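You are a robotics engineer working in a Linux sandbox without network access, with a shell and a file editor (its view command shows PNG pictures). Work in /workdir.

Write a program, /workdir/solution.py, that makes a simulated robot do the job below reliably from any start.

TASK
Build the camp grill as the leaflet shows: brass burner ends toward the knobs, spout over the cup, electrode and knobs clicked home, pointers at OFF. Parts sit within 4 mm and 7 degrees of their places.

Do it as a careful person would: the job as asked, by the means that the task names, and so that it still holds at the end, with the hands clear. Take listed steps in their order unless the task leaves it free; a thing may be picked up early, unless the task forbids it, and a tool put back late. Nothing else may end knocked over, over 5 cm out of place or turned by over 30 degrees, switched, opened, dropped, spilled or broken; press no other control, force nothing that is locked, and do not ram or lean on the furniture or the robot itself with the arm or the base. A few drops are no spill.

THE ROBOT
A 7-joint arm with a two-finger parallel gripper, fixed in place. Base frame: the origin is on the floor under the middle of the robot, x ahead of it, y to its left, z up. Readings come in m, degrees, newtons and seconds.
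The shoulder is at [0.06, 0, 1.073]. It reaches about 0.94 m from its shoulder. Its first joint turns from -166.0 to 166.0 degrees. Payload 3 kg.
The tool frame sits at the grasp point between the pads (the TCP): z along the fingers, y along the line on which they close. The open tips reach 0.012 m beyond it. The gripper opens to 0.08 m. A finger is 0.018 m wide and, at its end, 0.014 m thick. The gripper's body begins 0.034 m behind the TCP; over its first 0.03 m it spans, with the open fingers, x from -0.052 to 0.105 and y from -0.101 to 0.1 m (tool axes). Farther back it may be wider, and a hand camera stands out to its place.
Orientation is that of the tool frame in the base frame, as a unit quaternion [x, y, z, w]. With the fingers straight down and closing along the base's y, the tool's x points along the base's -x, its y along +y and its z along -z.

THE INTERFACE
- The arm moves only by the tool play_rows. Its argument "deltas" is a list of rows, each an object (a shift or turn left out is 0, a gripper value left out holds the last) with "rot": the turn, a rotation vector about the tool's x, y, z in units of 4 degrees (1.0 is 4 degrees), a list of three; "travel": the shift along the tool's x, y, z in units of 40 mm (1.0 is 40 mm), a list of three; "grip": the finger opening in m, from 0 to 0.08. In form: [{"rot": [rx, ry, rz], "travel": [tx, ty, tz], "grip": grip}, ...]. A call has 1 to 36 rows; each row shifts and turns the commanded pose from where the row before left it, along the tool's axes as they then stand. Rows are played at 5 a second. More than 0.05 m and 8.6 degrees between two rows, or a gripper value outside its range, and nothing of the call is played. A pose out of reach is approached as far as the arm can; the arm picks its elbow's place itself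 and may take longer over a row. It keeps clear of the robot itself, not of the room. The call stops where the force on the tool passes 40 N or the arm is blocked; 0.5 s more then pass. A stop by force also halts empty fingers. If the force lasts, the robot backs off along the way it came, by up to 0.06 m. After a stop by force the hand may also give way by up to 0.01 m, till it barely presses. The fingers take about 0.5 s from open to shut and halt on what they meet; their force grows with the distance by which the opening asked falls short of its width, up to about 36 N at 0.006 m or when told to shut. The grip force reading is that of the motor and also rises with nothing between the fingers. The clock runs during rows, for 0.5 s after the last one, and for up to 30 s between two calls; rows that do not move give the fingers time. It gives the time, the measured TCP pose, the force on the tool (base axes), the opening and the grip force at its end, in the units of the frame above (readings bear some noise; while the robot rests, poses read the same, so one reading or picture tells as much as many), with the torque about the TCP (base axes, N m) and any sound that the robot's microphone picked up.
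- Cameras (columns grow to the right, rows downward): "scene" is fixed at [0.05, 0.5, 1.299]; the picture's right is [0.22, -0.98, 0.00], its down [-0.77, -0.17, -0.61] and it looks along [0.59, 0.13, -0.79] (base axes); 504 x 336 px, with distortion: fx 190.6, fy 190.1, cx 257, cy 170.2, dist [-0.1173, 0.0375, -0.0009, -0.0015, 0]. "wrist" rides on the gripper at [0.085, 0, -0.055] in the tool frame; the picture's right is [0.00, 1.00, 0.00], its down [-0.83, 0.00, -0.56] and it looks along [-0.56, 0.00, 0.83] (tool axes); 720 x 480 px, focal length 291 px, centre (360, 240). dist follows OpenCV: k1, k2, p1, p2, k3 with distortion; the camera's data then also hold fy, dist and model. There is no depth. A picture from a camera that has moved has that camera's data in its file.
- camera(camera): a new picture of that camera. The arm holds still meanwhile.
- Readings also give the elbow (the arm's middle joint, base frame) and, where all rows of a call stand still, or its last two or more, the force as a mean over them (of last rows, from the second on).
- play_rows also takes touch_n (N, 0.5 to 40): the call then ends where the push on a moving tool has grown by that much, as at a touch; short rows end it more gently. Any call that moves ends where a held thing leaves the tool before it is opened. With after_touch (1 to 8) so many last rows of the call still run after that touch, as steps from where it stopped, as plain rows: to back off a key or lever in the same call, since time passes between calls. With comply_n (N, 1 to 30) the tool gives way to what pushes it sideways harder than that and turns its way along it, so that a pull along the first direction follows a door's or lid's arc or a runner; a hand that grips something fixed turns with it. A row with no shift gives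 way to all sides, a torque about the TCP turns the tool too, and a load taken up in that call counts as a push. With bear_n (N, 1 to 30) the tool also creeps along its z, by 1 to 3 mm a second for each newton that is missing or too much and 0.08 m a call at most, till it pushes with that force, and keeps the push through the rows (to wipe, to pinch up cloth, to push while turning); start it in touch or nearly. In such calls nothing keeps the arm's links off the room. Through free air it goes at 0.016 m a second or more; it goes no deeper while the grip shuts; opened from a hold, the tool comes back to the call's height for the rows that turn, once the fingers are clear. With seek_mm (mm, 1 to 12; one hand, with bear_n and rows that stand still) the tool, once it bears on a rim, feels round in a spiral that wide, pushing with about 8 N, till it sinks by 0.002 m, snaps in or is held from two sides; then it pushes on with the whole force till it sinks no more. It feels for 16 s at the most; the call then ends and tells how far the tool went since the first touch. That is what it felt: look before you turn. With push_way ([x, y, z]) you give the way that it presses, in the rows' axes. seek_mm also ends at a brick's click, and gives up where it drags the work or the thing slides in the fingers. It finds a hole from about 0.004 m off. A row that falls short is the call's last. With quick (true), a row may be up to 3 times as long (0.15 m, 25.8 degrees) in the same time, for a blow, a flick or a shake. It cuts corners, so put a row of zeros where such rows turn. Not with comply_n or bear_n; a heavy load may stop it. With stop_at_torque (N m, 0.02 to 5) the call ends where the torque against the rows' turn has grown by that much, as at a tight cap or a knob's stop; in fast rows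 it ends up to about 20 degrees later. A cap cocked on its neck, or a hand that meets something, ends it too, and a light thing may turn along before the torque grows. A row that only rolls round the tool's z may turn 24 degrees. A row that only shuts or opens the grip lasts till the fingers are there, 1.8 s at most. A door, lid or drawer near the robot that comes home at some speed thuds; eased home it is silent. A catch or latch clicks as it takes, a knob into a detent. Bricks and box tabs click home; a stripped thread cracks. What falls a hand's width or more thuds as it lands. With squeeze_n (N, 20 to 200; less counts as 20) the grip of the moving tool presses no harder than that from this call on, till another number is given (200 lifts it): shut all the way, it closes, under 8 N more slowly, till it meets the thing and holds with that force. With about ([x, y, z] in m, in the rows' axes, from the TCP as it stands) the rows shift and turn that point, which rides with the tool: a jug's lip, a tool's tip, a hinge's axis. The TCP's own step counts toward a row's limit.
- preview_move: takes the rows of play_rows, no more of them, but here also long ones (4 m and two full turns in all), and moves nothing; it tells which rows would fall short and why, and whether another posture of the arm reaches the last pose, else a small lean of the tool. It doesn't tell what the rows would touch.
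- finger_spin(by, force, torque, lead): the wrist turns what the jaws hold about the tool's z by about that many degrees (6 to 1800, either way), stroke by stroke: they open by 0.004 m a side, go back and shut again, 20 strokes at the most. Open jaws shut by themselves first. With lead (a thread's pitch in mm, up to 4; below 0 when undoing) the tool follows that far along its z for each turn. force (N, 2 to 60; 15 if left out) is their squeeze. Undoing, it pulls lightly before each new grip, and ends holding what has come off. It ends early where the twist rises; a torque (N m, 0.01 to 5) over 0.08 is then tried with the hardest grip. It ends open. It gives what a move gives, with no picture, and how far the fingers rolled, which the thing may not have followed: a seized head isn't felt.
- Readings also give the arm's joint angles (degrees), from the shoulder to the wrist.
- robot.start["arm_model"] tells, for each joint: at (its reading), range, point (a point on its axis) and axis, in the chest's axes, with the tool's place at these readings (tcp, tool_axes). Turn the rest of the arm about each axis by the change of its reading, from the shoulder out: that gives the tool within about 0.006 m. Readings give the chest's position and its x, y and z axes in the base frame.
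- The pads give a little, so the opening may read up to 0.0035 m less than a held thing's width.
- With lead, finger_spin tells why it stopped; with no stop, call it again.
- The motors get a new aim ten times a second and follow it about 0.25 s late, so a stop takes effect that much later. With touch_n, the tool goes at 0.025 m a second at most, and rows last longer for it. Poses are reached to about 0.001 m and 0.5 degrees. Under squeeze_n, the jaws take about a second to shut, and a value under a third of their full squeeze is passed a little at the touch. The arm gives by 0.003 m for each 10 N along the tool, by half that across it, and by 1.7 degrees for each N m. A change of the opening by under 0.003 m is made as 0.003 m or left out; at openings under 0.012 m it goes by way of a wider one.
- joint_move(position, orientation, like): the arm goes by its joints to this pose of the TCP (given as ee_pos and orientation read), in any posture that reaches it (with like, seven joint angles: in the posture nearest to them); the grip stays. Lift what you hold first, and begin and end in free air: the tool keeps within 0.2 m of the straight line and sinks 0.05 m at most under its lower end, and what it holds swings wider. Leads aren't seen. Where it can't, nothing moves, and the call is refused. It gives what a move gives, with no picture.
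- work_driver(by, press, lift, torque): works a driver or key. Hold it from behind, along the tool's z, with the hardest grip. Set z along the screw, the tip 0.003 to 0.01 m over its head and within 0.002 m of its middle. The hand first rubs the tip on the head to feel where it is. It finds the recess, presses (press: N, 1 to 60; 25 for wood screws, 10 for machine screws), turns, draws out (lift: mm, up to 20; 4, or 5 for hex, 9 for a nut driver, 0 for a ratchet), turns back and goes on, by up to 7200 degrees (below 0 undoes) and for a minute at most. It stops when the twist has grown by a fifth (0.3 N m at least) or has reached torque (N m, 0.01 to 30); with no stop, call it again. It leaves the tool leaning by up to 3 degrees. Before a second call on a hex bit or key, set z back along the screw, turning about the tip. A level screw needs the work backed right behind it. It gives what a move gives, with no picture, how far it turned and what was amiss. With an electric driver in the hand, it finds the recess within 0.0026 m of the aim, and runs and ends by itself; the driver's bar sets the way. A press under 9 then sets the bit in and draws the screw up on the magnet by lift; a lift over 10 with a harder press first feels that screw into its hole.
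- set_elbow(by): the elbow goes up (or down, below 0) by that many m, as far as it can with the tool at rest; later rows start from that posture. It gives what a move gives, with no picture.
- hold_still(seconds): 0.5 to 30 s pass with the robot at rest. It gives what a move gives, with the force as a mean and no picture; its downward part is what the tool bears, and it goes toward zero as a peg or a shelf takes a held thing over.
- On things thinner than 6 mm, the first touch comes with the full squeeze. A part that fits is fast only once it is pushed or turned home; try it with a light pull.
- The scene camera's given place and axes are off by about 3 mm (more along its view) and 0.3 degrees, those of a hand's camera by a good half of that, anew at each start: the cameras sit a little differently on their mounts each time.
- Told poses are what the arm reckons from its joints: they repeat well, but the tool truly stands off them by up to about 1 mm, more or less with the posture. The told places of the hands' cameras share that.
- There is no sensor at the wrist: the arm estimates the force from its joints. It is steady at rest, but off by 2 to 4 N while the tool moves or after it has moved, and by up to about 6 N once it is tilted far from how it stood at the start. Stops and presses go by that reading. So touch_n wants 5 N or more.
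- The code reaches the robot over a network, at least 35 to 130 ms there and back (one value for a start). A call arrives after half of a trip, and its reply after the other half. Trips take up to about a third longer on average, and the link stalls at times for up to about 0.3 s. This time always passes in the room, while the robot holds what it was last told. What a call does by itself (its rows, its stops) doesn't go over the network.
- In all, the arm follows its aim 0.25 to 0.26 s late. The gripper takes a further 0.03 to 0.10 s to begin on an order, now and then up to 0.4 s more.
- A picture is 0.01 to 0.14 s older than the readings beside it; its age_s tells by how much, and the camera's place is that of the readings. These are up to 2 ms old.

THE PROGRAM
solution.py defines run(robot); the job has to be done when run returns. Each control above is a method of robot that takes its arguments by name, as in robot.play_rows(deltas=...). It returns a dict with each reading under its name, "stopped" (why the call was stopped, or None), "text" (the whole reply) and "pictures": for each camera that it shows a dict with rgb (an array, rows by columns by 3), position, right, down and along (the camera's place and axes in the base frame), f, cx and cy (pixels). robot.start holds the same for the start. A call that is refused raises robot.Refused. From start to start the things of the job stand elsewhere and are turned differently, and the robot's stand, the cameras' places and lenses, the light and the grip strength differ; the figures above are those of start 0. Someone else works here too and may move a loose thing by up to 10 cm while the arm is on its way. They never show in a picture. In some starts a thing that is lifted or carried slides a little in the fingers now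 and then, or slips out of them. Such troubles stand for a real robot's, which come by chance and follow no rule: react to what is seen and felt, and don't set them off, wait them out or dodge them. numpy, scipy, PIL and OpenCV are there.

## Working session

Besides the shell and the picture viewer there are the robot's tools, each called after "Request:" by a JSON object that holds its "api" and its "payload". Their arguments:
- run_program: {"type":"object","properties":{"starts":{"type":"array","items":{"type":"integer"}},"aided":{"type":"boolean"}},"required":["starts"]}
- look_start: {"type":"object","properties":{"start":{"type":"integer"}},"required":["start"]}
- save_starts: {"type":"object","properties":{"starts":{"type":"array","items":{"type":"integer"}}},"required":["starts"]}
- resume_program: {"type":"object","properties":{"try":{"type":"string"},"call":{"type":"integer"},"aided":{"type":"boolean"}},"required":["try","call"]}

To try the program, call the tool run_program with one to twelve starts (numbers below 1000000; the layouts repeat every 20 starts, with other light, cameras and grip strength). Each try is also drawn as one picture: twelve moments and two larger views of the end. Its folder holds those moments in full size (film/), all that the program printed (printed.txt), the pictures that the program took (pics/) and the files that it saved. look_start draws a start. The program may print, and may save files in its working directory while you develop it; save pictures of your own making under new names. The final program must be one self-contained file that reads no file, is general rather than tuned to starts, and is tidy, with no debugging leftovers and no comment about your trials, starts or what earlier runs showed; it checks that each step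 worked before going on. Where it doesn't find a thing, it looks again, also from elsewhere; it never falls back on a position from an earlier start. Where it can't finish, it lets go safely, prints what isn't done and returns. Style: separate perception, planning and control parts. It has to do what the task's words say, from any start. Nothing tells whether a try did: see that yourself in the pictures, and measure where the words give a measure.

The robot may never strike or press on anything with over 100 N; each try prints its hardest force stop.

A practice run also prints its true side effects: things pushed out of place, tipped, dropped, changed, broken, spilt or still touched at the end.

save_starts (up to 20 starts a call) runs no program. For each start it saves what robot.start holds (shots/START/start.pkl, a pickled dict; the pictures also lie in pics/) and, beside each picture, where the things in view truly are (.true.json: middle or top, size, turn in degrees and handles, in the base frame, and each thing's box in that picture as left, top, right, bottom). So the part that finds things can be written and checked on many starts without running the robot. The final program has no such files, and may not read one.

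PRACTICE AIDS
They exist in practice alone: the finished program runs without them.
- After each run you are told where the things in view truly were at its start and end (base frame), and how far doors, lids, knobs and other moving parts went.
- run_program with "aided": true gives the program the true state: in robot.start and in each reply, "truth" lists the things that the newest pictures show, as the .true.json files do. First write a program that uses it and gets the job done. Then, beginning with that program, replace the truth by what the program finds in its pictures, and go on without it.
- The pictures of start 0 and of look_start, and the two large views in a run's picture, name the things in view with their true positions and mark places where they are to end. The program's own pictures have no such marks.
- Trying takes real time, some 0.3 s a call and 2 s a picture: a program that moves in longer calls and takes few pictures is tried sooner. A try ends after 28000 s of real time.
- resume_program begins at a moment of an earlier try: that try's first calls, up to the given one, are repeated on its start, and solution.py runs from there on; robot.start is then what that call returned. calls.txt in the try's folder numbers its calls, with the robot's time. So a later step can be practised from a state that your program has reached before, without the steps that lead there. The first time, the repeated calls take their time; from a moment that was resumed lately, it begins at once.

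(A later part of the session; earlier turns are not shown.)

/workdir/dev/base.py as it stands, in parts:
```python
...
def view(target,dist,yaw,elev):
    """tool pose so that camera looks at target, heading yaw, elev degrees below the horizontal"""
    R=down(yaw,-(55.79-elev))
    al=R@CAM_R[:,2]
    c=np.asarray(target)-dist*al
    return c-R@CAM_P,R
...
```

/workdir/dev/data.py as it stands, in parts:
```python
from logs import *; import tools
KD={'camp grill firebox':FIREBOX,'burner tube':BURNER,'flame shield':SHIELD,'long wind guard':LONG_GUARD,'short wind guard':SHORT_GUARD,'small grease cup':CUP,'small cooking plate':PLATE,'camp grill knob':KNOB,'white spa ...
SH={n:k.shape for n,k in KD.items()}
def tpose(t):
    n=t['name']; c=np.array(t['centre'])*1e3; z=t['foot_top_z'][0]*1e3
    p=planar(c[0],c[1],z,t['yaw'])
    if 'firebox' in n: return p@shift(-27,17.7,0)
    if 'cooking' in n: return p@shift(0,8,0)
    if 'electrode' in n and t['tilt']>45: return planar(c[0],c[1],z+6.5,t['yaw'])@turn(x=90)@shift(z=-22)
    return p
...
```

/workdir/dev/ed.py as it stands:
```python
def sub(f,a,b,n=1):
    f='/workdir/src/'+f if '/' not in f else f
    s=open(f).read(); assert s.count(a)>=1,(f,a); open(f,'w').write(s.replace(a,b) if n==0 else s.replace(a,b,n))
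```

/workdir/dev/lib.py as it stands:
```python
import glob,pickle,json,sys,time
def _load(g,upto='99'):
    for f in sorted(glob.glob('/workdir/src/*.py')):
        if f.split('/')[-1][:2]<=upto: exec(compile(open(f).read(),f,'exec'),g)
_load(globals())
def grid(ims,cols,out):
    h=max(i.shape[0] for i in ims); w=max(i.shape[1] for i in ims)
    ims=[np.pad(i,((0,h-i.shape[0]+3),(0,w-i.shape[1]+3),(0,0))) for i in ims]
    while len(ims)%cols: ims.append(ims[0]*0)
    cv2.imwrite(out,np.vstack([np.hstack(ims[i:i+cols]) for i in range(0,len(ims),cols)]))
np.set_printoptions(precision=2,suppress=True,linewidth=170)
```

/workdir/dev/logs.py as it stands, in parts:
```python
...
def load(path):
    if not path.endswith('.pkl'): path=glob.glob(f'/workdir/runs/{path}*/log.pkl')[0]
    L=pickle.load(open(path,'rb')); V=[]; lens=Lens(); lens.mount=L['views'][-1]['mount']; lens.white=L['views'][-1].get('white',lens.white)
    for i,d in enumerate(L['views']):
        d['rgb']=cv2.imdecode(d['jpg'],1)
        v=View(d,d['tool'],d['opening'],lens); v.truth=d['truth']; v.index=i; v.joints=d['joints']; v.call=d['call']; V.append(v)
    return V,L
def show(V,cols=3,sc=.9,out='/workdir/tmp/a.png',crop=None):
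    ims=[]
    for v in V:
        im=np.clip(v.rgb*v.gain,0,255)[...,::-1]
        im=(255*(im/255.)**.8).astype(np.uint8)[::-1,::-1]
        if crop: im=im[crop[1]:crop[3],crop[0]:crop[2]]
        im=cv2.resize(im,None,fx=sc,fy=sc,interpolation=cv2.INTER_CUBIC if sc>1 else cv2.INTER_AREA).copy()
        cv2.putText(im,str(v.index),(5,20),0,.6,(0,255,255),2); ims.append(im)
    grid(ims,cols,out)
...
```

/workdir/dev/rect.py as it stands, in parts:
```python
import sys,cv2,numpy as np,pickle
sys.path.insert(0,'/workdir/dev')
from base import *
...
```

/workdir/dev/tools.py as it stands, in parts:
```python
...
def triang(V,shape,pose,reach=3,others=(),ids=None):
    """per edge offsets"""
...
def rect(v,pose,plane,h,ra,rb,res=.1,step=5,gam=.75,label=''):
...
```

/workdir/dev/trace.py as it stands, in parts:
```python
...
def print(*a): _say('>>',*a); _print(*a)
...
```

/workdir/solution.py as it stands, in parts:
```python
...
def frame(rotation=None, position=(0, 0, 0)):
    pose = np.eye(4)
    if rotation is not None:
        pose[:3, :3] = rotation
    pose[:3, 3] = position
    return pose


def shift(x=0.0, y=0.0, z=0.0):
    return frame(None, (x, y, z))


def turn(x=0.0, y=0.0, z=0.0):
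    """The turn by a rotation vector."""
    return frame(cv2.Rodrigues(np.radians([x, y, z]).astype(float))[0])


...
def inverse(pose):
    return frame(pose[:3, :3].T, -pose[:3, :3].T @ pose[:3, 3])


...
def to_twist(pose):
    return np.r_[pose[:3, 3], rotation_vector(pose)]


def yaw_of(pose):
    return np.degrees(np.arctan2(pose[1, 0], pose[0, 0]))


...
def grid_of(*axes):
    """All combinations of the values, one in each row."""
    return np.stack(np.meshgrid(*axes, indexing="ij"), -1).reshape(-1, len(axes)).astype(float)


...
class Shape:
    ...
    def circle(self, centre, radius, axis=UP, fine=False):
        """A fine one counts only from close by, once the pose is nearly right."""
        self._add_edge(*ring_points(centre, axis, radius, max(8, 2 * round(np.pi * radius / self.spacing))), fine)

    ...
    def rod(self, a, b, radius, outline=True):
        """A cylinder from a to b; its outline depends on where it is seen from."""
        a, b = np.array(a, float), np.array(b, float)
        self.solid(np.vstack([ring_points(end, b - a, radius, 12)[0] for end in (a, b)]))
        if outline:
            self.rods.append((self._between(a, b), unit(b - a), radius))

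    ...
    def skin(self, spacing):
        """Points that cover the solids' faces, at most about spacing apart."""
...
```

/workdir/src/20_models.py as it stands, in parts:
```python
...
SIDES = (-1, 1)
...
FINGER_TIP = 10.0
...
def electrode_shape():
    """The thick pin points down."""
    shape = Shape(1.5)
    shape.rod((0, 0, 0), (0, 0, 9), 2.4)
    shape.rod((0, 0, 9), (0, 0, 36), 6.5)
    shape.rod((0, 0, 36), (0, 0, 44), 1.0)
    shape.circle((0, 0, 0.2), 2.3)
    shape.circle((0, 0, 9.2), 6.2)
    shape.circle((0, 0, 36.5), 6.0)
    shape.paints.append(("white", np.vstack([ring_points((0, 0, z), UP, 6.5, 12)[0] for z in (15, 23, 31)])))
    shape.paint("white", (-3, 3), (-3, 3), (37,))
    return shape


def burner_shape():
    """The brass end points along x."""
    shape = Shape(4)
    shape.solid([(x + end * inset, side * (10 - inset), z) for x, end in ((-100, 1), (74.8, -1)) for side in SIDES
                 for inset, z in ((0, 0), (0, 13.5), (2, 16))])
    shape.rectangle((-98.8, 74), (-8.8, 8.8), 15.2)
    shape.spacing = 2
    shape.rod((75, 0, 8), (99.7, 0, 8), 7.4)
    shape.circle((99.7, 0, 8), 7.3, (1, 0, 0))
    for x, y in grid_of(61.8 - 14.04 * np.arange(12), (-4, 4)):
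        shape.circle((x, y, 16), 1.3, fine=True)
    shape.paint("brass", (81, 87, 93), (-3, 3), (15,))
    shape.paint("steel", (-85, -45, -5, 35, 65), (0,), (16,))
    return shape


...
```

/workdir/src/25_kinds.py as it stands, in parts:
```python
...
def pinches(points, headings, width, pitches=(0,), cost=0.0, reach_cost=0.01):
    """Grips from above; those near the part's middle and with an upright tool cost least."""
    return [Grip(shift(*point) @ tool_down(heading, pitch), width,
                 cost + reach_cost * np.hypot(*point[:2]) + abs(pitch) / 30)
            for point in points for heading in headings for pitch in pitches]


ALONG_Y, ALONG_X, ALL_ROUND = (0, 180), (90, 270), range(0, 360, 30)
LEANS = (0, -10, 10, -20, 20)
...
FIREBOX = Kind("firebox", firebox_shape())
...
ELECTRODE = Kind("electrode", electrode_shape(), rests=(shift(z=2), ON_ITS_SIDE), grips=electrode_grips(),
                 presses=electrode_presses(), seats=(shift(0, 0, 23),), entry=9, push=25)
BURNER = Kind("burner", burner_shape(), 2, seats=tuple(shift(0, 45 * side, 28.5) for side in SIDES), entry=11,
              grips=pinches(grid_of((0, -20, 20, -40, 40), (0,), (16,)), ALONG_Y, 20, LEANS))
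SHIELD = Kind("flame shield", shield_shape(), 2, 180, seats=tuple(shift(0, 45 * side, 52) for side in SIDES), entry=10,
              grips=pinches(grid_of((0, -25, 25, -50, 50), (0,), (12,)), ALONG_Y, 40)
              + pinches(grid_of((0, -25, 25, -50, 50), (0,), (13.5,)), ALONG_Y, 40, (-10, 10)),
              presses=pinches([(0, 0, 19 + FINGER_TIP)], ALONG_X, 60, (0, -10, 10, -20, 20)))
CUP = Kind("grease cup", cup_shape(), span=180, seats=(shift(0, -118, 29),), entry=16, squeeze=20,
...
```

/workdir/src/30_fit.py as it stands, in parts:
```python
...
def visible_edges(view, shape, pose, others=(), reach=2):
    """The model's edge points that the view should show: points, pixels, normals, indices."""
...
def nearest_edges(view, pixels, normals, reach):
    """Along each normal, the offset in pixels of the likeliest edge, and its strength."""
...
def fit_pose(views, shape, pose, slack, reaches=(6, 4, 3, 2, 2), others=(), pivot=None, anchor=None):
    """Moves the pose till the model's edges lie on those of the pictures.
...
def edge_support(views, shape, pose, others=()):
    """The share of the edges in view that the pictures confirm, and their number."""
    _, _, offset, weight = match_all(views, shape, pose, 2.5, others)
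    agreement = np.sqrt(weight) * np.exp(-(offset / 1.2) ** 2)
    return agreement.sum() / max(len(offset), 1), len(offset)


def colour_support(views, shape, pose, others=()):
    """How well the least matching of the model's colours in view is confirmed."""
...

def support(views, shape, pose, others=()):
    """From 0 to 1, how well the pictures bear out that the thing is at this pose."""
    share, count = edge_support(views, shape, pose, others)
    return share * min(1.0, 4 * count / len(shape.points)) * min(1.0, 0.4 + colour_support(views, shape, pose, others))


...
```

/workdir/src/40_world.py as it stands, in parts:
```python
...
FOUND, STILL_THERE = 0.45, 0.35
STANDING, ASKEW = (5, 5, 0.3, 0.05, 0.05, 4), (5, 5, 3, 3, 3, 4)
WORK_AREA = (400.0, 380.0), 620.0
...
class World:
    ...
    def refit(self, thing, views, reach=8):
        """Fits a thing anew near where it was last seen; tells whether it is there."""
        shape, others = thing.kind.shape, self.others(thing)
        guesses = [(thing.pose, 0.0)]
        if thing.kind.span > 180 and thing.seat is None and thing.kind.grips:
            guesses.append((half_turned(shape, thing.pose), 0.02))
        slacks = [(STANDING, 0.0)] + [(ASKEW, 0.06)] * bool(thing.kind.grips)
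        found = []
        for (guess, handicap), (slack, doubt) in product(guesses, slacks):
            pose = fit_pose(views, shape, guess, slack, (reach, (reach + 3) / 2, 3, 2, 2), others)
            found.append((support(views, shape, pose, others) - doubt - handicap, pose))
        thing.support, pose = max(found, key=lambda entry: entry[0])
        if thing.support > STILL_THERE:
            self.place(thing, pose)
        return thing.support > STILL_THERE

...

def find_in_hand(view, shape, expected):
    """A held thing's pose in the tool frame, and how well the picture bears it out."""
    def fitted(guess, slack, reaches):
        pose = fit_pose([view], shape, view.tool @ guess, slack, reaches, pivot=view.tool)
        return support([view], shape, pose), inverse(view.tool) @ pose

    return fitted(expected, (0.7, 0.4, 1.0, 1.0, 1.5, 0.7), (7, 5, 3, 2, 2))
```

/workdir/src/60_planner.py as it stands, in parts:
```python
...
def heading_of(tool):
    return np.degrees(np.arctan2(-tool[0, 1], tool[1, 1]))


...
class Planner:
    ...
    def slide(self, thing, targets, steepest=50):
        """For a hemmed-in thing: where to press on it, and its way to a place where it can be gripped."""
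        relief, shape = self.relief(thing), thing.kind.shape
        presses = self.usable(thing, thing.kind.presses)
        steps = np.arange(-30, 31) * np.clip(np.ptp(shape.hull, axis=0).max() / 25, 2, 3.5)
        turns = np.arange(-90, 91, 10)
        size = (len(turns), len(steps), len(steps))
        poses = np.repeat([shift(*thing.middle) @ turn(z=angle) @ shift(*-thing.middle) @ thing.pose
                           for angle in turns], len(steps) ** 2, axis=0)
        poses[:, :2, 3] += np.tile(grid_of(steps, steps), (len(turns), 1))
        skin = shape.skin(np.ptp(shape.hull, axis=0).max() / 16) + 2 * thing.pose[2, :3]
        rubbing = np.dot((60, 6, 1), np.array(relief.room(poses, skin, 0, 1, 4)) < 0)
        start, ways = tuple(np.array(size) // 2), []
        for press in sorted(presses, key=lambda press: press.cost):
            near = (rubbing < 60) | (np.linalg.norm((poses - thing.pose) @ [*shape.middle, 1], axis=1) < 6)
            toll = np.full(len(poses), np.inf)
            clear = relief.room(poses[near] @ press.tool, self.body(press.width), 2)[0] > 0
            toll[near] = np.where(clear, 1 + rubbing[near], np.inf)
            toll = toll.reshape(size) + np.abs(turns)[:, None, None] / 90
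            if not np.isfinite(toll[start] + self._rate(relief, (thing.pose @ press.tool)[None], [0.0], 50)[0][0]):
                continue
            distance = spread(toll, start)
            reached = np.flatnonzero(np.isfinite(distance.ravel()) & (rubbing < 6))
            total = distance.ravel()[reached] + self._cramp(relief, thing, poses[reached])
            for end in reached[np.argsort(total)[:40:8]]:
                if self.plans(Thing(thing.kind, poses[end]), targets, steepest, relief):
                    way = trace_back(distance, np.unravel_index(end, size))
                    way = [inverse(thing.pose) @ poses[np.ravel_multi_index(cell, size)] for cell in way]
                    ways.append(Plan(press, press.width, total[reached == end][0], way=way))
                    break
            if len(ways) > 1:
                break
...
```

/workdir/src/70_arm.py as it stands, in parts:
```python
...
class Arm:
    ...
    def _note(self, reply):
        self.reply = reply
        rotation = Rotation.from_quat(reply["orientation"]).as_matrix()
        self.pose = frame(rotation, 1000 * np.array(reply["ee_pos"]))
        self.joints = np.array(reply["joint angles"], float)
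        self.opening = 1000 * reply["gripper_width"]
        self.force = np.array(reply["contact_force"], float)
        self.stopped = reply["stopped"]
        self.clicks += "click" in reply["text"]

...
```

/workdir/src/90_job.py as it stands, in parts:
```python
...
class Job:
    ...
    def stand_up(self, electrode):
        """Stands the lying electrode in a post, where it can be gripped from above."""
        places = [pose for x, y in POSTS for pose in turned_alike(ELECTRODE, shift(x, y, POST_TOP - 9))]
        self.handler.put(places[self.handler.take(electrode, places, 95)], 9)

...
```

```bash
cd /workdir; cat runs/012_start12/trace.txt | grep -v "^  " | cut -c1-170
```

```text
[22|v5] q [  69   -8  -14  154  -16   22 -146]
[26|v6] q [ 62  -3  -4 144 -17  43 -63]
[30|v7] q [ 58   1  -3 138   3  53   8]
[34|v8] q [ 54  -4  -1 147  20  37  82]
[37|v9] plan electrode ('0.0', np.int64(27), array([ 0.,  0., 28.]), 'h95', 'p0', None)
[40|v9] q [ 72  13  24 136 -10  32   9]
[42|v10] refit electrode 0.80 [ 0.3 -0.5  1.7 -0.5 -1.9  0. ] z748.0
[42|v10] plan electrode ('0.0', np.int64(27), array([ 0.,  0., 28.]), 'h95', 'p2', None)
[44|v10] q [ 79  22  16 136 -18  22  15]
[46|v11] refit electrode 0.83 [-0.1  0.  -0.2  0.  -0.   0.8] z747.8
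[50|v11] sink 0 err [-0.3 -0.4  0.1] [-0.2  0.1  0.2] F [0.3 0.7 0.2] None
[55|v12] hold 0.64 [ 0.1  0.2  0.1 -0.4 -2.2 -0. ] o12.5 F [ 0.5  0.2 -0.3]
[57|v12] q [ 52   9   6 142  -2  32  15]
[59|v13] hold 0.68 [ 0.1 -0.1 -0.   0.6 -0.7  0. ] o12.5 F [0.  0.1 0.7]
[59|v13] refit firebox 0.79 [-0.2  0.1 -0.2 -0.   0.   0. ] z740.3
[61|v13] sink 19 err [-0.1 -0.3 19.3] [ 0.   0.2 -0.1] F [ 0.5  0.5 -0.2] None
[63|v14] hold 0.70 [ 0.3 -0.1 -0.3  0.4 -0.4  0. ] o12.5 F [ 0.5  0.4 -0.1]
[63|v14] refit firebox 0.80 [-0.2  0.1  0.2  0.   0.  -0. ] z740.5
[67|v14] sink -5 err [0.4 0.2 1.9] [ 0.4 -0.1 -0. ] F [0.4 0.4 0.9] stopped in row 4: the force on
[71|v14] put short -0.9 clicks 0
[73|v15] refit firebox 0.69 [ 0.2  0.  -0.2  0.  -0.   0. ] z740.4
[73|v15] refit electrode 0.84 [-0.1  0.3  1.9  0.1 -2.7  0. ] z764.3
[73|v15] >> electrode in place, 0.9 mm and 2.7 degrees off
[74|v15] plan burner ('1.4', np.int64(34), array([ 0.,  0., 16.]), 'h-45', 'p0', None)
[76|v15] q [ 32   5 -19 151   4  25  55]
[78|v16] refit burner 0.77 [-0.1  0.5 -0.4 -0.   0.  -0.2] z744.9
[78|v16] plan burner ('1.4', np.int64(34), array([ 0.,  0., 16.]), 'h-45', 'p0', None)
[80|v16] q [ 29  17 -13 149  14  16  48]
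[82|v17] refit burner 0.76 [ 0.   0.2 -0.1 -0.  -0.   0. ] z744.8
[86|v17] sink 0 err [0.  0.8 0.1] [-0.2  0.   0.1] F [ 0.9  0.2 -0.2] None
[91|v18] hold 0.56 [ 0.1  0.1 -0.5 -0.1 -0.6 -0.2] o19.5 F [ 0.1 -0.2 -0.8]
[93|v18] q [ 60  16  -2 134   2  30 100]
[95|v19] hold 0.42 [ 0.2  0.  -1.7 -0.1 -1.4 -0.1] o19.5 F [ 0.   0.9 -1.7]
[95|v19] refit firebox 0.41 [-0.1 -0.1  0.6 -0.   0.1 -0.1] z741.0
[97|v19] sink 21 err [ 0.5  0.1 20.6] [-0.1  0.2  0.4] F [-0.5  0.6 -0.7] None
[99|v20] hold 0.42 [-0.  -0.2  0.5  0.   0.4  0.2] o19.5 F [-0.6  0.5 -0.8]
[99|v20] refit firebox 0.60 [ 0.4  0.   0.1 -0.  -0.   0.1] z741.0
[103|v20] sink -5 err [-0.1  0.2  1.6] [-0.1  0.1 -0.2] F [-0.5  0.2  1.7] stopped in row 5: the force on
[106|v20] put short 1.6 clicks 0
[108|v21] refit firebox 0.35 [-0.1  0.  -0.  -0.   0.  -0. ] z741.0
[108|v21] refit burner 0.60 [-0.8 -0.1 -0.2 -0.   0.   0.4] z770.9
[108|v21] >> burner in place, 1.7 mm and 0.6 degrees off
[109|v21] plan burner ('2.4', np.int64(25), array([ 0.,  0., 16.]), 'h135', 'p0', None)
[111|v21] q [  20   -1  -11  158    0   23 -126]
[113|v22] refit burner 0.73 [-0.1  0.6 -0.4 -0.  -0.  -0.2] z745.0
[113|v22] plan burner ('2.4', np.int64(25), array([ 0.,  0., 16.]), 'h135', 'p0', None)
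[115|v22] q [  19   12   -8  157    8   11 -132]
[117|v23] refit burner 0.75 [-0.2  0.  -0.2 -0.  -0.  -0. ] z744.8
[121|v23] sink 0 err [ 0.3  0.9 -0.1] [-0.   0.2  0. ] F [-0.8 -0.9  1.3] None
[126|v24] hold 0.77 [-0.3  0.  -0.3  0.3  0.   0.2] o19.5 F [0.2 0.3 0.3]
[128|v24] q [ 46   5  14 151  -3  25 -73]
[130|v25] hold 0.56 [ 0.6  0.5 -0.1 -1.5  1.  -0.5] o19.5 F [-0.5  0.6 -1.1]
[130|v25] refit firebox 0.71 [-0.1 -0.  -0.2  0.  -0.1  0. ] z740.8
[132|v25] sink 21 err [ 0.9 -0.  20.5] [ 0.2 -0.3  0.1] F [-0.3  0.5 -0.1] None
[134|v26] hold 0.58 [ 0.  -0.   0.  -0.6  0.2  0. ] o19.5 F [-0.3  0.4 -0.2]
[134|v26] refit firebox 0.56 [ 0.1 -0.4 -0.7  0.1  0.  -0.1] z740.2
[138|v26] sink -5 err [ 0.1 -0.4  1.7] [ 0.1  0.4 -0.1] F [-0.5  0.2  1.4] stopped in row 5: the force on
[141|v26] put short 1.7 clicks 0
[143|v27] refit firebox 0.75 [-0.   0.3  0.3  0.  -0.   0.1] z740.5
[143|v27] refit burner 0.80 [-0.4  0.6 -0.4 -0.  -0.  -0.1] z770.4
[143|v27] >> burner in place, 1.5 mm and 0.4 degrees off
[144|v27] plan flame shield ('0.6', np.int64(54), array([ 0.,  0., 12.]), 'h-45', 'p0', None)
[147|v27] q [ 40  12 -22 141  10  28  55]
[149|v28] refit flame shield 0.86 [-4.2 -0.1 -0.1  0.  -0.   0. ] z744.3
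[149|v28] plan flame shield ('0.6', np.int64(54), array([ 0.,  0., 12.]), 'h-45', 'p0', None)
[151|v28] q [ 35  23 -16 138  18  20  48]
[153|v29] refit flame shield 0.88 [ 3.7 -0.  -0.1  0.  -0.  -0. ] z744.2
[157|v29] sink 0 err [-0.1 -0.4 -0.1] [ 0.1 -0.   0. ] F [-0.4 -0.3  0.2] None
[162|v30] hold 0.95 [ 0.  -0.   0.2 -0.9  0.1  0. ] o39.8 F [-0.2  0.5 -1.3]
[164|v30] q [ 66  16  -8 134   5  31  98]
[166|v31] hold 0.93 [-0.  -0.   3.8  0.2 -0.2 -0. ] o39.5 F [-1.5 -0.1 -1.2]
[166|v31] refit firebox 0.41 [-0.2 -0.2  0.3 -0.   0.1 -0. ] z740.8
[168|v31] sink 20 err [-0.   0.4 19.6] [ 0.1 -0.  -0.2] F [ 0.3 -0.2 -0.3] None
[170|v32] hold 0.92 [ 0.   0.  -0.2 -0.2 -0.1  0. ] o39.5 F [ 0.4 -0.2 -0.2]
[170|v32] refit firebox 0.78 [ 0.1  0.1  0.2 -0.   0.   0.1] z741.0
[174|v32] sink -5 err [-0.1  0.6 -0.4] [-0.2 -0.1 -0.1] F [-0.6  0.2  0.7] stopped in row 7: the force on
[177|v32] put short -0.4 clicks 0
[179|v33] refit firebox 0.40 [ 0.2  0.1 -0.2 -0.   0.  -0. ] z740.8
[179|v33] refit flame shield 0.91 [ 0.  -0.1 -0.1 -0.   0.  -0. ] z792.2
[179|v33] >> flame shield in place, 0.8 mm and 0.3 degrees off
[180|v33] plan flame shield ('8.7', 60, array([ 0.,  0., 29.]), 'h45', 'p0', 8)
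[182|v33] q [ 28  18  -8 128   4  35 -28]
[184|v34] refit flame shield 0.91 [-0.1  0.7 -0.3  0.   0.  -0. ] z744.3
[184|v34] plan flame shield ('8.7', 60, array([ 0.,  0., 29.]), 'h45', 'p0', 7)
[186|v34] q [ 29  26  -8 127   8  27 -30]
[188|v35] refit flame shield 0.81 [ 0.1 -0.1  0.4  0.  -0.  -0. ] z744.7
[192|v35] sink -5 err [0.1 0.  1.5] [0.  0.4 0.4] F [-0.7  0.5 -0.1] stopped in row 4: the force on
[195|v35] plan flame shield ('2.0', np.int64(54), array([-25. ,   0. ,  13.5]), 'h85', 'p9', None)
[197|v35] q [ 28  16 -10 133 -10  35 -58]
[199|v36] refit flame shield 0.05 [0. 0. 0. 0. 0. 0.] z744.1
[199|v36] Traceback (most recent call last):
<run_path>.Trouble: the flame shield is not where it was

[199|v36] cpu 26
```

```bash
cd /workdir; cat > dev/calls.py <<'E'
import pickle,sys,glob,numpy as np
np.set_printoptions(precision=1,suppress=True,linewidth=200)
L=pickle.load(open(glob.glob(f'/workdir/runs/{sys.argv[1]}*/log.pkl')[0],'rb'))
skip={'stopped','text','time','ee_pos','orientation','contact_force','ft_torque','gripper_width','grip_force','joint angles','elbow',"joints allow a turn about the tool's z of",'chest position','chest axes','truth','mean force'}
for a in sys.argv[2:]:
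    lo,hi=map(int,a.split(':'))
    for i in range(lo,min(hi,len(L['calls']))):
        n,kw,r=L['calls'][i]
        if 'ee_pos' not in r: continue
        print(i+1,n[:4],len(kw.get('deltas',[])),{k:v for k,v in kw.items() if k!='deltas'},'t%.1f'%r['time'],np.array(r['ee_pos'])*1e3,'F',np.array(r['contact_force']),'T',r['ft_torque'],'o%.1f'%(r['gripper_width']*1e3),'g',r['grip_force'],(r['stopped'] or '')[:110],{k:v for k,v in r.items() if k not in skip} or '')
E
python3 dev/calls.py 012 63:71 188:195; cat > dev/ov.py <<'E'
from data import *
# ov.py run cols scale crop idx... : overlay of world model
V,L=load(sys.argv[1]); KN={k.name:k for k in KD.values()}; ims=[]
sc=float(sys.argv[3]); crop=None if sys.argv[4]=='-' else list(map(int,sys.argv[4].split(',')))
for i in map(int,sys.argv[5:]):
    v=V[i]; d=L['views'][i]; W=[(KN[n].shape,p) for n,p,_ in L['views'][min(i+0,len(V)-1)].get('world',[])]
    im=np.clip(v.rgb*v.gain,0,255)[...,::-1]
    im=cv2.resize((255*(im/255.)**.75).astype(np.uint8),None,fx=sc,fy=sc,interpolation=cv2.INTER_CUBIC)
    items=list(W)
    if 'load' in d: items.append((KN[d['load'][0]].shape,v.tool@d['load'][1]))
    for k,(shape,pose) in enumerate(items):
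        pts,pix,n,_=visible_edges(v,shape,pose,items[:k]+items[k+1:])
        if not len(pts): continue
        off,st=nearest_edges(v,pix,n,2.5)
        for p,o,s in zip(pix,off,st): cv2.circle(im,tuple(np.round(((p+.5)*sc-.5)*16).astype(int)),14,(0,255,0) if abs(o)<1 and s>3 else (0,0,255),-1,cv2.LINE_AA,4)
    im=im[::-1,::-1]
    if crop: im=im[int(crop[1]*sc):int(crop[3]*sc),int(crop[0]*sc):int(crop[2]*sc)]
    im=im.copy(); cv2.putText(im,str(i),(5,20),0,.6,(0,255,255),2); ims.append(im)
grid(ims,int(sys.argv[2]),'/workdir/tmp/a.png')
E
python3 dev/ov.py 012 2 1.1 - 14 19 21 35
```

```text
64 play 5 {'touch_n': 7} t93.1 [307.5 405.  805.1] F [0.  0.6 0. ] T [-0.03, 0.0, -0.11] o12.5 g 22.9  
65 play 4 {'touch_n': 7} t94.4 [307.5 405.  801.2] F [0.3 0.8 0.3] T [-0.06, 0.07, 0.03] o12.5 g 22.5  
66 play 6 {'touch_n': 7} t96.2 [307.9 405.5 795.2] F [3.4 1.4 1.7] T [-0.03, -0.16, 0.08] o12.5 g 23.2  
67 play 7 {'touch_n': 7} t97.6 [307.6 405.2 793.3] F [0.4 0.4 0.9] T [0.08, -0.01, -0.03] o12.5 g 23.3 stopped in row 4: the force on the tool changed by as much as was asked; the commanded pose now lies on the ro {'stopped in row 4': "the force on the tool changed by as much as was asked; the commanded pose now lies on the row's line, as far along as the tool got"}
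68 play 8 {'bear_n': 25} t99.7 [307.6 404.9 790.5] F [-1.2 -6.7 24.3] T [0.1, -0.13, 0.07] o12.5 g 22.7  {'heard': 'snap'}
69 play 1 {} t101.3 [308.2 405.8 790.4] F [-0.8 -0.7 -0.1] T [0.06, -0.12, -0.04] o18.5 g 0.0  
70 play 8 {} t103.4 [306.1 403.5 840.8] F [-1.3 -1.   0.2] T [0.14, -0.13, -0.11] o18.5 g 0.0  
71 play 1 {} t104.5 [306.2 403.5 840.8] F [-1.4 -0.9  0.4] T [0.12, -0.12, -0.09] o80.1 g 0.0  
189 play 1 {} t256.9 [572.1 190.1 808.7] F [-2.3 -0.3  0.6] T [0.01, -0.23, -0.06] o59.5 g 0.0  
190 play 7 {'touch_n': 5} t258.8 [571.8 190.8 785.1] F [-1.2 -0.1  0.3] T [0.08, -0.13, 0.09] o59.5 g 0.0  
191 play 7 {'touch_n': 5} t260.7 [572.5 190.2 777.3] F [-0.6  0.4  0.3] T [-0.01, -0.09, 0.02] o59.5 g 0.1  
192 play 7 {'touch_n': 5} t262.1 [572.3 190.4 775.2] F [-0.7  0.5 -0.1] T [-0.05, -0.11, -0.1] o59.5 g 0.0 stopped in row 4: the force on the tool changed by as much as was asked; the commanded pose now lies on the ro {'stopped in row 4': "the force on the tool changed by as much as was asked; the commanded pose now lies on the row's line, as far along as the tool got"}
193 play 11 {'bear_n': 6} t264.8 [551.2 171.  774.6] F [-0.8  3.   6.3] T [0.34, 0.08, -0.06] o60.1 g 0.9  
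194 play 7 {} t266.7 [551.  169.3 811.2] F [0.9 0.2 0.1] T [-0.07, 0.03, -0.05] o59.5 g 0.0  
195 play 1 {} t267.7 [551.  169.3 811.3] F [0.9 0.  0.1] T [-0.05, 0.03, -0.05] o79.6 g 0.1  
```

View /workdir/tmp/a.png

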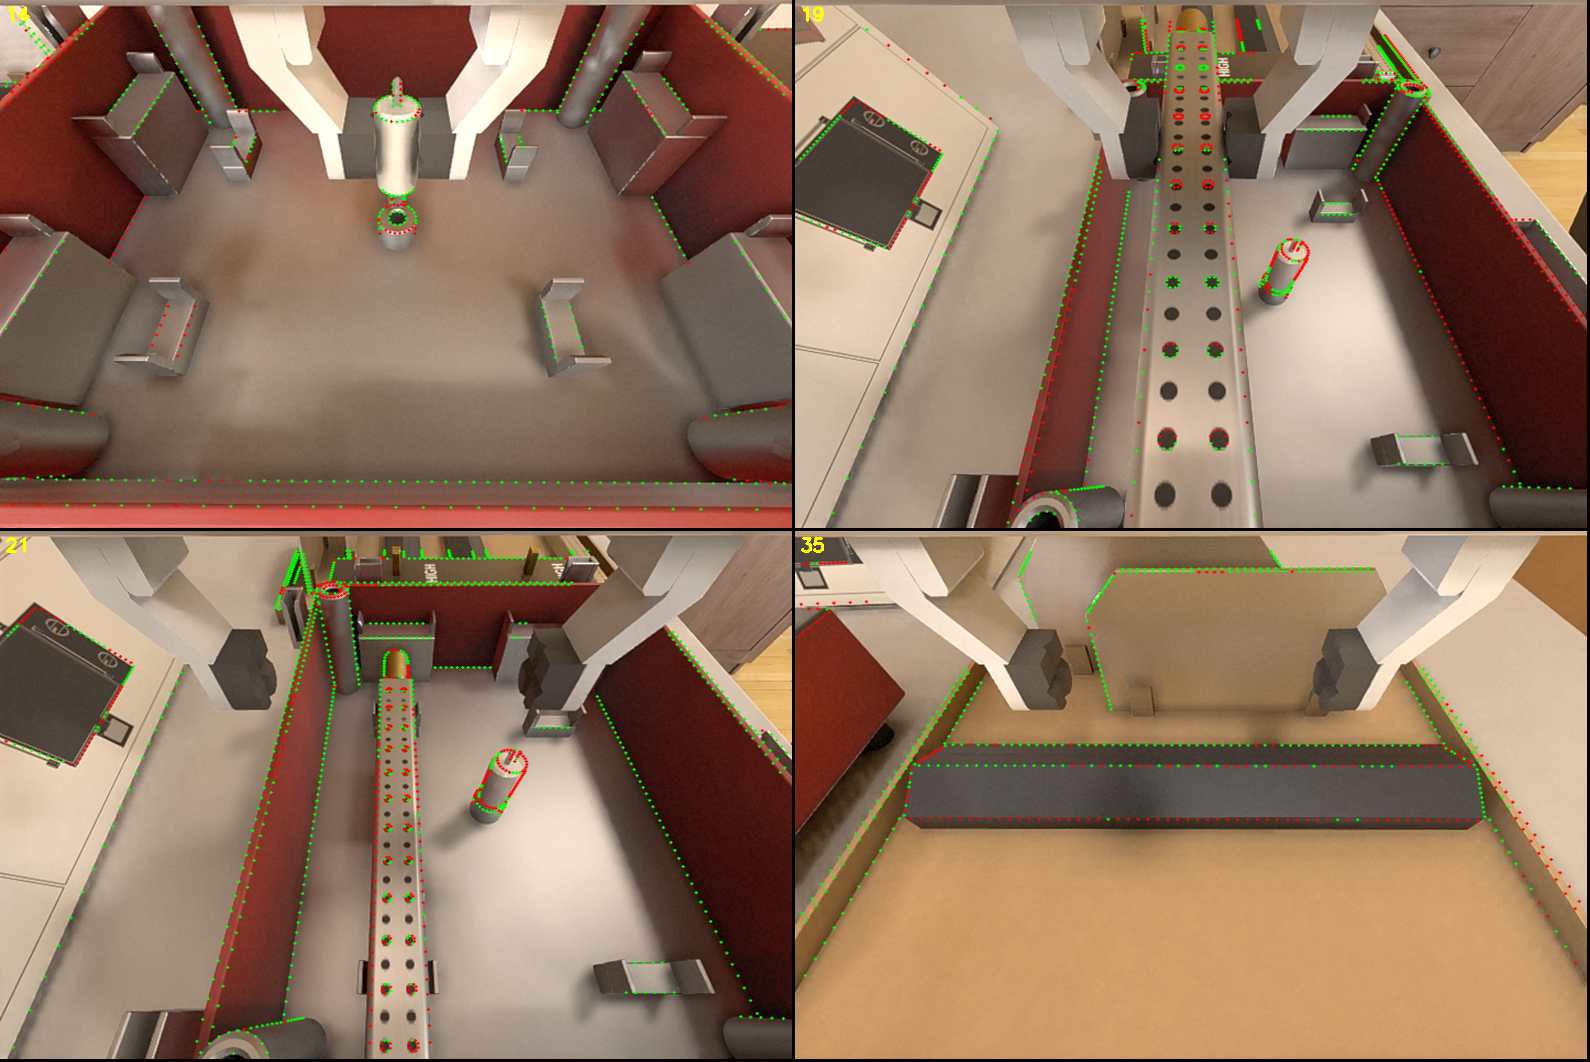

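```bash
cd /workdir; python3 dev/logs.py 012 2 0.8 - 35 36; python3 - <<'E'
import pickle,numpy as np
L=pickle.load(open('/workdir/runs/012_start12/log.pkl','rb'))
for i in range(186,199):
    n,kw,r=L['calls'][i]
    print(i+1,n,[t['centre'] for t in r.get('truth',[]) if 'shield' in t['name']], np.round([d.get('travel',[0,0,0]) for d in kw['deltas']],2).tolist() if i==192 else '')
E
```

```text
187 hold_still [[0.339, 0.437, 0.801], [0.572, 0.19, 0.753]] 
188 camera [[0.339, 0.437, 0.801], [0.572, 0.19, 0.753]] 
189 play_rows [[0.339, 0.437, 0.801], [0.572, 0.19, 0.753]] 
190 play_rows [[0.339, 0.437, 0.801], [0.572, 0.19, 0.753]] 
191 play_rows [[0.339, 0.437, 0.801], [0.572, 0.19, 0.753]] 
192 play_rows [[0.339, 0.437, 0.801], [0.572, 0.19, 0.753]] 
193 play_rows [[0.339, 0.437, 0.801], [0.575, 0.185, 0.753]] [[0.13, 0.0, 0.0], [0.06, -0.0, 0.0], [0.06, -0.01, 0.0], [0.06, -0.01, 0.0], [0.06, -0.02, 0.0], [0.06, -0.02, 0.0], [0.06, -0.03, 0.0], [0.05, -0.03, 0.0], [0.05, -0.04, 0.0], [0.05, -0.04, 0.0], [0.04, -0.04, 0.0]]
194 play_rows [[0.339, 0.437, 0.801], [0.575, 0.185, 0.753]] 
195 play_rows [[0.339, 0.437, 0.801], [0.575, 0.185, 0.753]] 
196 preview_move [[0.339, 0.437, 0.801], [0.575, 0.185, 0.753]] 
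197 play_rows [[0.339, 0.437, 0.801], [0.575, 0.185, 0.753]] 
198 hold_still [[0.339, 0.437, 0.801], [0.575, 0.185, 0.753]] 
199 camera [[0.339, 0.437, 0.801], [0.575, 0.185, 0.753]] 
```

View /workdir/tmp/a.png

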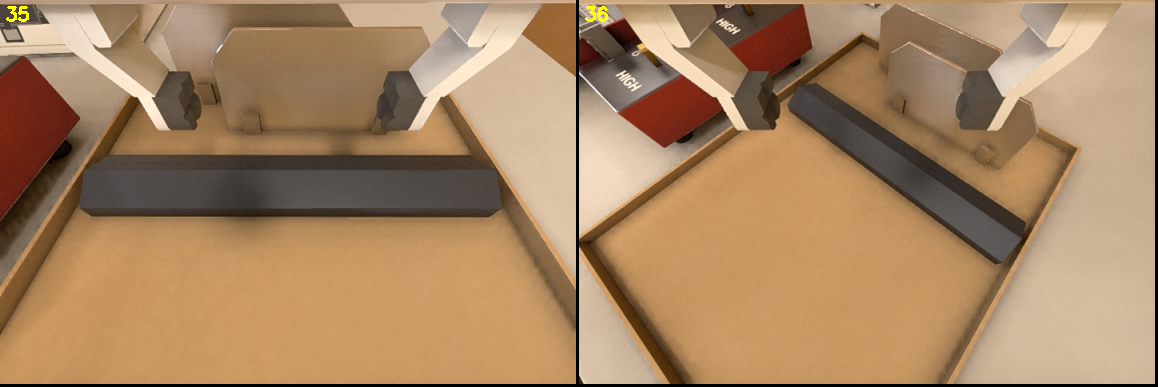

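```bash
cd /workdir; cat > tmp/t1.py <<'E'
import sys; sys.path.insert(0,'dev')
from data import *
V,L=load('012'); KN={k.name:k for k in KD.values()}
def W(i): return [(KN[n],p) for n,p,_ in L['views'][i]['world']]
for i in (13,14,15,19,20,21,25,26,27,31,33):
    w=W(i); fb=[p for k,p in w if k is FIREBOX][0]; oth=[(k.shape,p) for k,p in w if k is not FIREBOX]
    d=L['views'][i]
    if 'load' in d: V[i].riders.append((KN[d['load'][0]].shape,d['load'][1]))
    print(i,'%.2f %d'%edge_support([V[i]],FIREBOX.shape,fb,oth),'col %.2f'%colour_support([V[i]],FIREBOX.shape,fb,oth),len(FIREBOX.shape.points),[(t['name'][-6:],t['centre'][2],t['foot_top_z']) for t in V[i].truth if 'electrode' in t['name'] or ('burner tube' in t['name'] and t['centre'][2]>.76 and i in(21,27))])
w=W(18); fb=[p for k,p in W(27) if k is FIREBOX][0]
print('electrode seated'); tools.triang([V[i] for i in (15,19,20,21,25,26,27)],ELECTRODE.shape,fb@shift(z=23),4)
b=[p for k,p in W(23) if k is BURNER and p[2,3]<750][0]
print('burner'); tools.triang([V[i] for i in (16,17,22,23)],BURNER.shape,b,3,ids=range(12))
ims=[tools.rect(V[15],fb@turn(z=heading_of(V[15].tool)-yaw_of(fb)),'x',0,(-12,12),(15,75),res=.1,step=2),tools.rect(V[20],fb,'x',0,(-12,12),(15,75),res=.1,step=2),tools.rect(V[23],b,'z',16,(-104,-44),(-14,14),res=.1,step=2),tools.rect(V[22],b,'z',16,(44,104),(-14,14),res=.1,step=2)]
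grid([np.hstack(ims[:2]),np.vstack(ims[2:])],2,'tmp/a.png')
E
python3 tmp/t1.py
```

```text
13 0.73 945 col 0.83 1099 [('ctrode', 0.863, [0.841, 0.886])]
14 0.70 378 col 1.00 1099 [('ctrode', 0.803, [0.78, 0.826])]
15 0.75 604 col 0.46 1099 [('ctrode', 0.784, [0.762, 0.806])]
19 0.62 472 col 0.09 1099 [('ctrode', 0.784, [0.762, 0.806])]
20 0.67 210 col 0.99 1099 [('ctrode', 0.784, [0.762, 0.806])]
21 0.80 531 col 0.03 1099 [('r tube', 0.777, [0.769, 0.785]), ('ctrode', 0.784, [0.762, 0.806])]
25 0.68 441 col 0.97 1099 [('ctrode', 0.784, [0.762, 0.806])]
26 0.63 204 col 0.67 1099 [('ctrode', 0.784, [0.762, 0.806])]
27 0.63 504 col 1.00 1099 [('r tube', 0.777, [0.769, 0.785]), ('r tube', 0.777, [0.769, 0.785]), ('ctrode', 0.784, [0.762, 0.806])]
31 0.64 351 col 0.14 1099 [('ctrode', 0.784, [0.762, 0.806])]
33 0.76 561 col 0.07 1099 [('ctrode', 0.784, [0.762, 0.806])]
electrode seated
  0 circ [-0.  -0.   0.2] r=2.30 -> [ 0.26 -0.37  1.18] r=1.99 n=37 inl=0.35
  1 circ [-0.  -0.   9.2] r=6.20 -> [ 0.06 -0.09  8.91] r=6.35 n=93 inl=0.54
  2 circ [-0.  -0.  36.5] r=6.00 -> [ 0.01  0.27 35.9 ] r=6.40 n=174 inl=0.71
burner
  0 line [-12.4  -8.8  15.2] x -> [-12.4   -8.88  15.03]  n=159 inl=0.67
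  1 line [74.  -0.  15.2] y -> [73.47  0.   15.57]  n=16 inl=0.88
  2 line [-12.4   8.8  15.2] x -> [-12.4    7.65  15.06]  n=170 inl=0.62
  3 line [-98.8   0.   15.2] y -> [-98.22   0.    14.53]  n=4 inl=1.00
  4 circ [99.7 -0.   8. ] r=7.30 -> [99.07  0.07  8.34] r=7.42 n=25 inl=0.86
  5 circ [61.8 -4.  16. ] r=1.30 -> [61.76 -4.07 16.69] r=1.26 n=16 inl=1.00
  6 circ [61.8  4.  16. ] r=1.30 -> [61.77  3.85 16.68] r=1.26 n=16 inl=1.00
  7 circ [47.76 -4.   16.  ] r=1.30 -> [47.54 -4.09 15.97] r=1.25 n=19 inl=1.00
  8 circ [47.76  4.   16.  ] r=1.30 -> [47.58  3.93 15.97] r=1.22 n=24 inl=1.00
  9 circ [33.72 -4.   16.  ] r=1.30 -> [33.55 -4.06 16.1 ] r=1.23 n=8 inl=1.00
 10 circ [33.72  4.   16.  ] r=1.30 -> [33.52  3.99 15.96] r=1.23 n=16 inl=1.00
 11 circ [19.68 -4.   16.  ] r=1.30 -> [19.56 -4.01 16.08] r=1.26 n=8 inl=1.00
```

View /workdir/tmp/a.png

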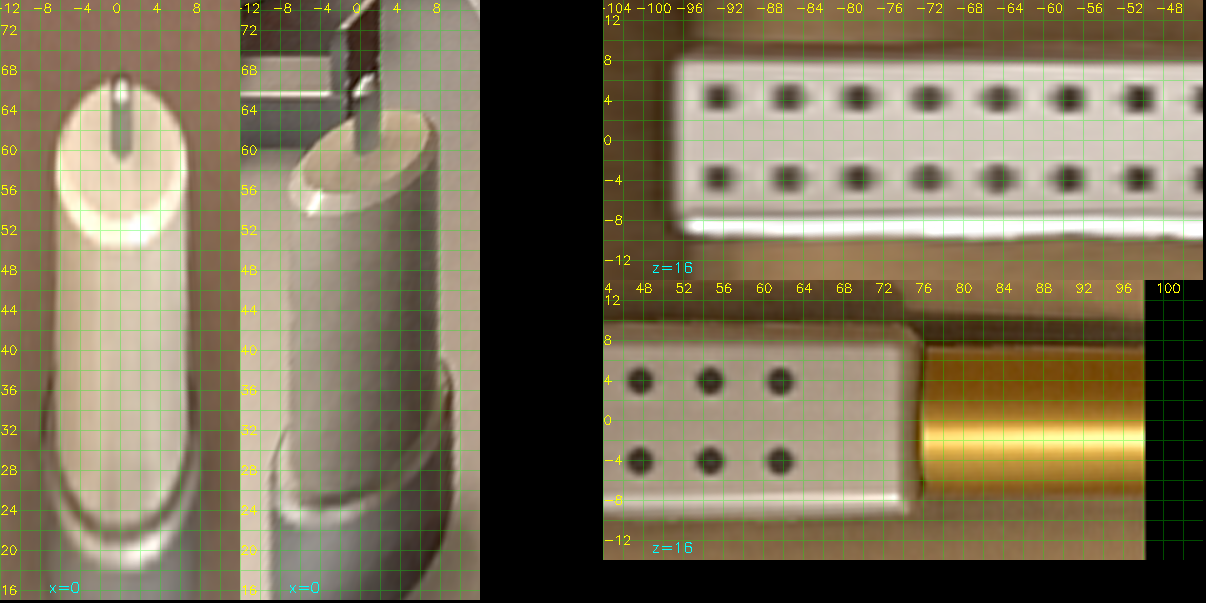

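```bash
cd /workdir; python3 - <<'E'
import sys; sys.path.insert(0,'/workdir/dev')
from ed import sub
sub('20_models.py',"""    shape.rod((0, 0, 0), (0, 0, 9), 2.4)
    shape.rod((0, 0, 9), (0, 0, 36), 6.5)
    shape.rod((0, 0, 36), (0, 0, 44), 1.0)
    shape.circle((0, 0, 0.2), 2.3)
    shape.circle((0, 0, 9.2), 6.2)
    shape.circle((0, 0, 36.5), 6.0)
""","""    shape.rod((0, 0, 0), (0, 0, 9.5), 2.4)
    shape.rod((0, 0, 9.5), (0, 0, 36), 6.5)
    shape.rod((0, 0, 36), (0, 0, 44), 1.0)
    shape.circle((0, 0, 0.2), 2.3)
    shape.circle((0, 0, 9.6), 6.3)
    shape.circle((0, 0, 36.3), 6.3)
""")
sub('25_kinds.py',"seats=(shift(0, 0, 23),)","seats=(shift(0, 0, 22.5),)")
sub('25_kinds.py',"45 * side, 28.5)","45 * side, 29)")
sub('90_job.py',"POST_TOP - 9)","POST_TOP - 9.5)")
sub('20_models.py',"grid_of(61.8 - 14.04 * np.arange(12), (-4, 4))","grid_of(61.7 - 7.015 * np.arange(23), (-4, 4))")
sub('20_models.py',"shape.circle((x, y, 16), 1.3, fine=True)","shape.circle((x, y, 16), 1.25, fine=True)")
sub('25_kinds.py',"(0,), (12,)), ALONG_Y, 40)","(0,), (11.3,)), ALONG_Y, 40)")
sub('25_kinds.py',"presses=pinches([(0, 0, 19 + FINGER_TIP)], ALONG_X, 60, (0, -10, 10, -20, 20)))","presses=pinches([(0, 14 * side, 16.7 + FINGER_TIP) for side in SIDES], ALONG_X, 70, LEANS))")
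sub('60_planner.py',"""        steps = np.arange(-30, 31) * np.clip(np.ptp(shape.hull, axis=0).max() / 25, 2, 3.5)
        turns = np.arange(-90, 91, 10)
""","""        length = np.ptp(shape.hull, axis=0).max()
        steps = np.arange(-30, 31) * np.clip(length / 25, 2, 3.5)
        turns = np.arange(-90, 91, 10) if length < 60 else np.zeros(1)      # long things don't turn along
""")
sub('60_planner.py',"shape.skin(np.ptp(shape.hull, axis=0).max() / 16)","shape.skin(length / 16)")
sub('60_planner.py',"""            reached = np.flatnonzero(np.isfinite(distance.ravel()) & (rubbing < 6))
""","""            behind = moves[:, :2] @ (thing.middle - (thing.pose @ press.tool)[:3, 3])[:2] > -1
            reached = np.flatnonzero(np.isfinite(distance.ravel()) & (rubbing < 6) & behind)
""")
sub('60_planner.py',"""            near = (rubbing < 60) | (np.linalg.norm((poses - thing.pose) @ [*shape.middle, 1], axis=1) < 6)
""","")
sub('60_planner.py',"""        start, ways =""","""        moves = (poses - thing.pose) @ [*shape.middle, 1]
        near = (rubbing < 60) | (np.linalg.norm(moves, axis=1) < 6)
        start, ways =""")
sub('30_fit.py','''def support(views, shape, pose, others=()):''','''def support(views, shape, pose, others=(), colourless=0.4):''')
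sub('30_fit.py','''    return share * min(1.0, 4 * count / len(shape.points)) * min(1.0, 0.4 + colour_support(views, shape, pose, others))''',
'''    in_view = min(1.0, count / min(len(shape.points) / 4, 100))
    return share * in_view * min(1.0, colourless + colour_support(views, shape, pose, others))''')
sub('40_world.py',"(ASKEW, 0.06)","(ASKEW, 0.12)")
sub('40_world.py',"support(views, shape, pose, others) - doubt","support(views, shape, pose, others, 0.75) - doubt")
s=open('src/40_world.py').read()
s=s[:s.index('def find_in_hand')]+'''def find_in_hand(view, shape, expected):
    """How well the picture bears out a held thing, and its pose in the tool frame. It may have slid."""
    down = -view.tool[2, :3] * (1, 0, 1)
    slides = [frame(), *(shift(*way * down) for way in (-2, 2, 4, 6, 9, 12)),
              *(turn(y=angle) for angle in (-8, -4, 4, 8)), *(turn(x=angle) for angle in (-4, 4))]
    found = []
    for number, slide in enumerate(slides):
        pose = fit_pose([view], shape, view.tool @ slide @ expected, IN_HAND, (4, 4, 3, 2, 2), pivot=view.tool)
        found.append((support([view], shape, pose, colourless=0.75) - 0.05 * (number > 0), inverse(view.tool) @ pose))
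    return max(found, key=lambda entry: entry[0])
'''
s=s.replace("STANDING, ASKEW =","IN_HAND = (0.7, 0.3, 1.0, 1.0, 1.5, 0.7)\nSTANDING, ASKEW =")
open('src/40_world.py','w').write(s)
sub('70_arm.py','''self.clicks += "click" in reply["text"]''','''self.clicks += any(sound in str(reply.get("heard")) for sound in ("click", "snap"))''')
E
python3 dev/build.py dev/spy.py dev/trace.py; cat > tmp/t2.py <<'E'
import sys; sys.path.insert(0,'dev')
from data import *
V,L=load(sys.argv[1]); KN={k.name:k for k in KD.values()}
h=None
for v,d in zip(V,L['views']):
    if 'load' in d:
        n,after,before=d['load']; 
        if h is None: h=h0=before
        t0=time.time(); q,h=find_in_hand(v,KN[n].shape,h); print(v.index,n,'%.2f'%q,to_twist(h@inverse(h0)),'%.2fs'%(time.time()-t0))
    else: h=None
E
python3 tmp/t2.py 012
```

```text
12 electrode 0.74 [ 0.08  0.19  0.12 -0.82 -0.79 -0.01] 0.09s
13 electrode 0.74 [ 0.14  0.24  0.12 -1.02 -1.11 -0.01] 0.08s
14 electrode 0.73 [ 0.21  0.22  0.03 -1.12 -1.34 -0.01] 0.08s
18 burner 0.79 [ 0.34  0.12 -0.41  0.05  0.15 -0.13] 0.13s
19 burner 0.78 [ 0.45  0.1  -0.49  0.12  0.2  -0.17] 0.13s
20 burner 0.82 [ 0.35  0.11 -0.42  0.1   0.17 -0.06] 0.13s
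24 burner 0.82 [-0.05  0.07 -0.38  0.24  0.06  0.13] 0.12s
25 burner 0.82 [-0.07  0.08 -0.34  0.26  0.03  0.11] 0.12s
26 burner 0.81 [-0.06  0.08 -0.36  0.44  0.04  0.03] 0.12s
30 flame shield 0.95 [ 0.   -0.04  0.16 -0.88  0.14  0.03] 0.07s
31 flame shield 0.93 [-0.01 -0.07  3.93 -0.72 -0.05 -0.01] 0.07s
32 flame shield 0.92 [-0.02 -0.05  3.73 -0.85 -0.13 -0.01] 0.07s
```

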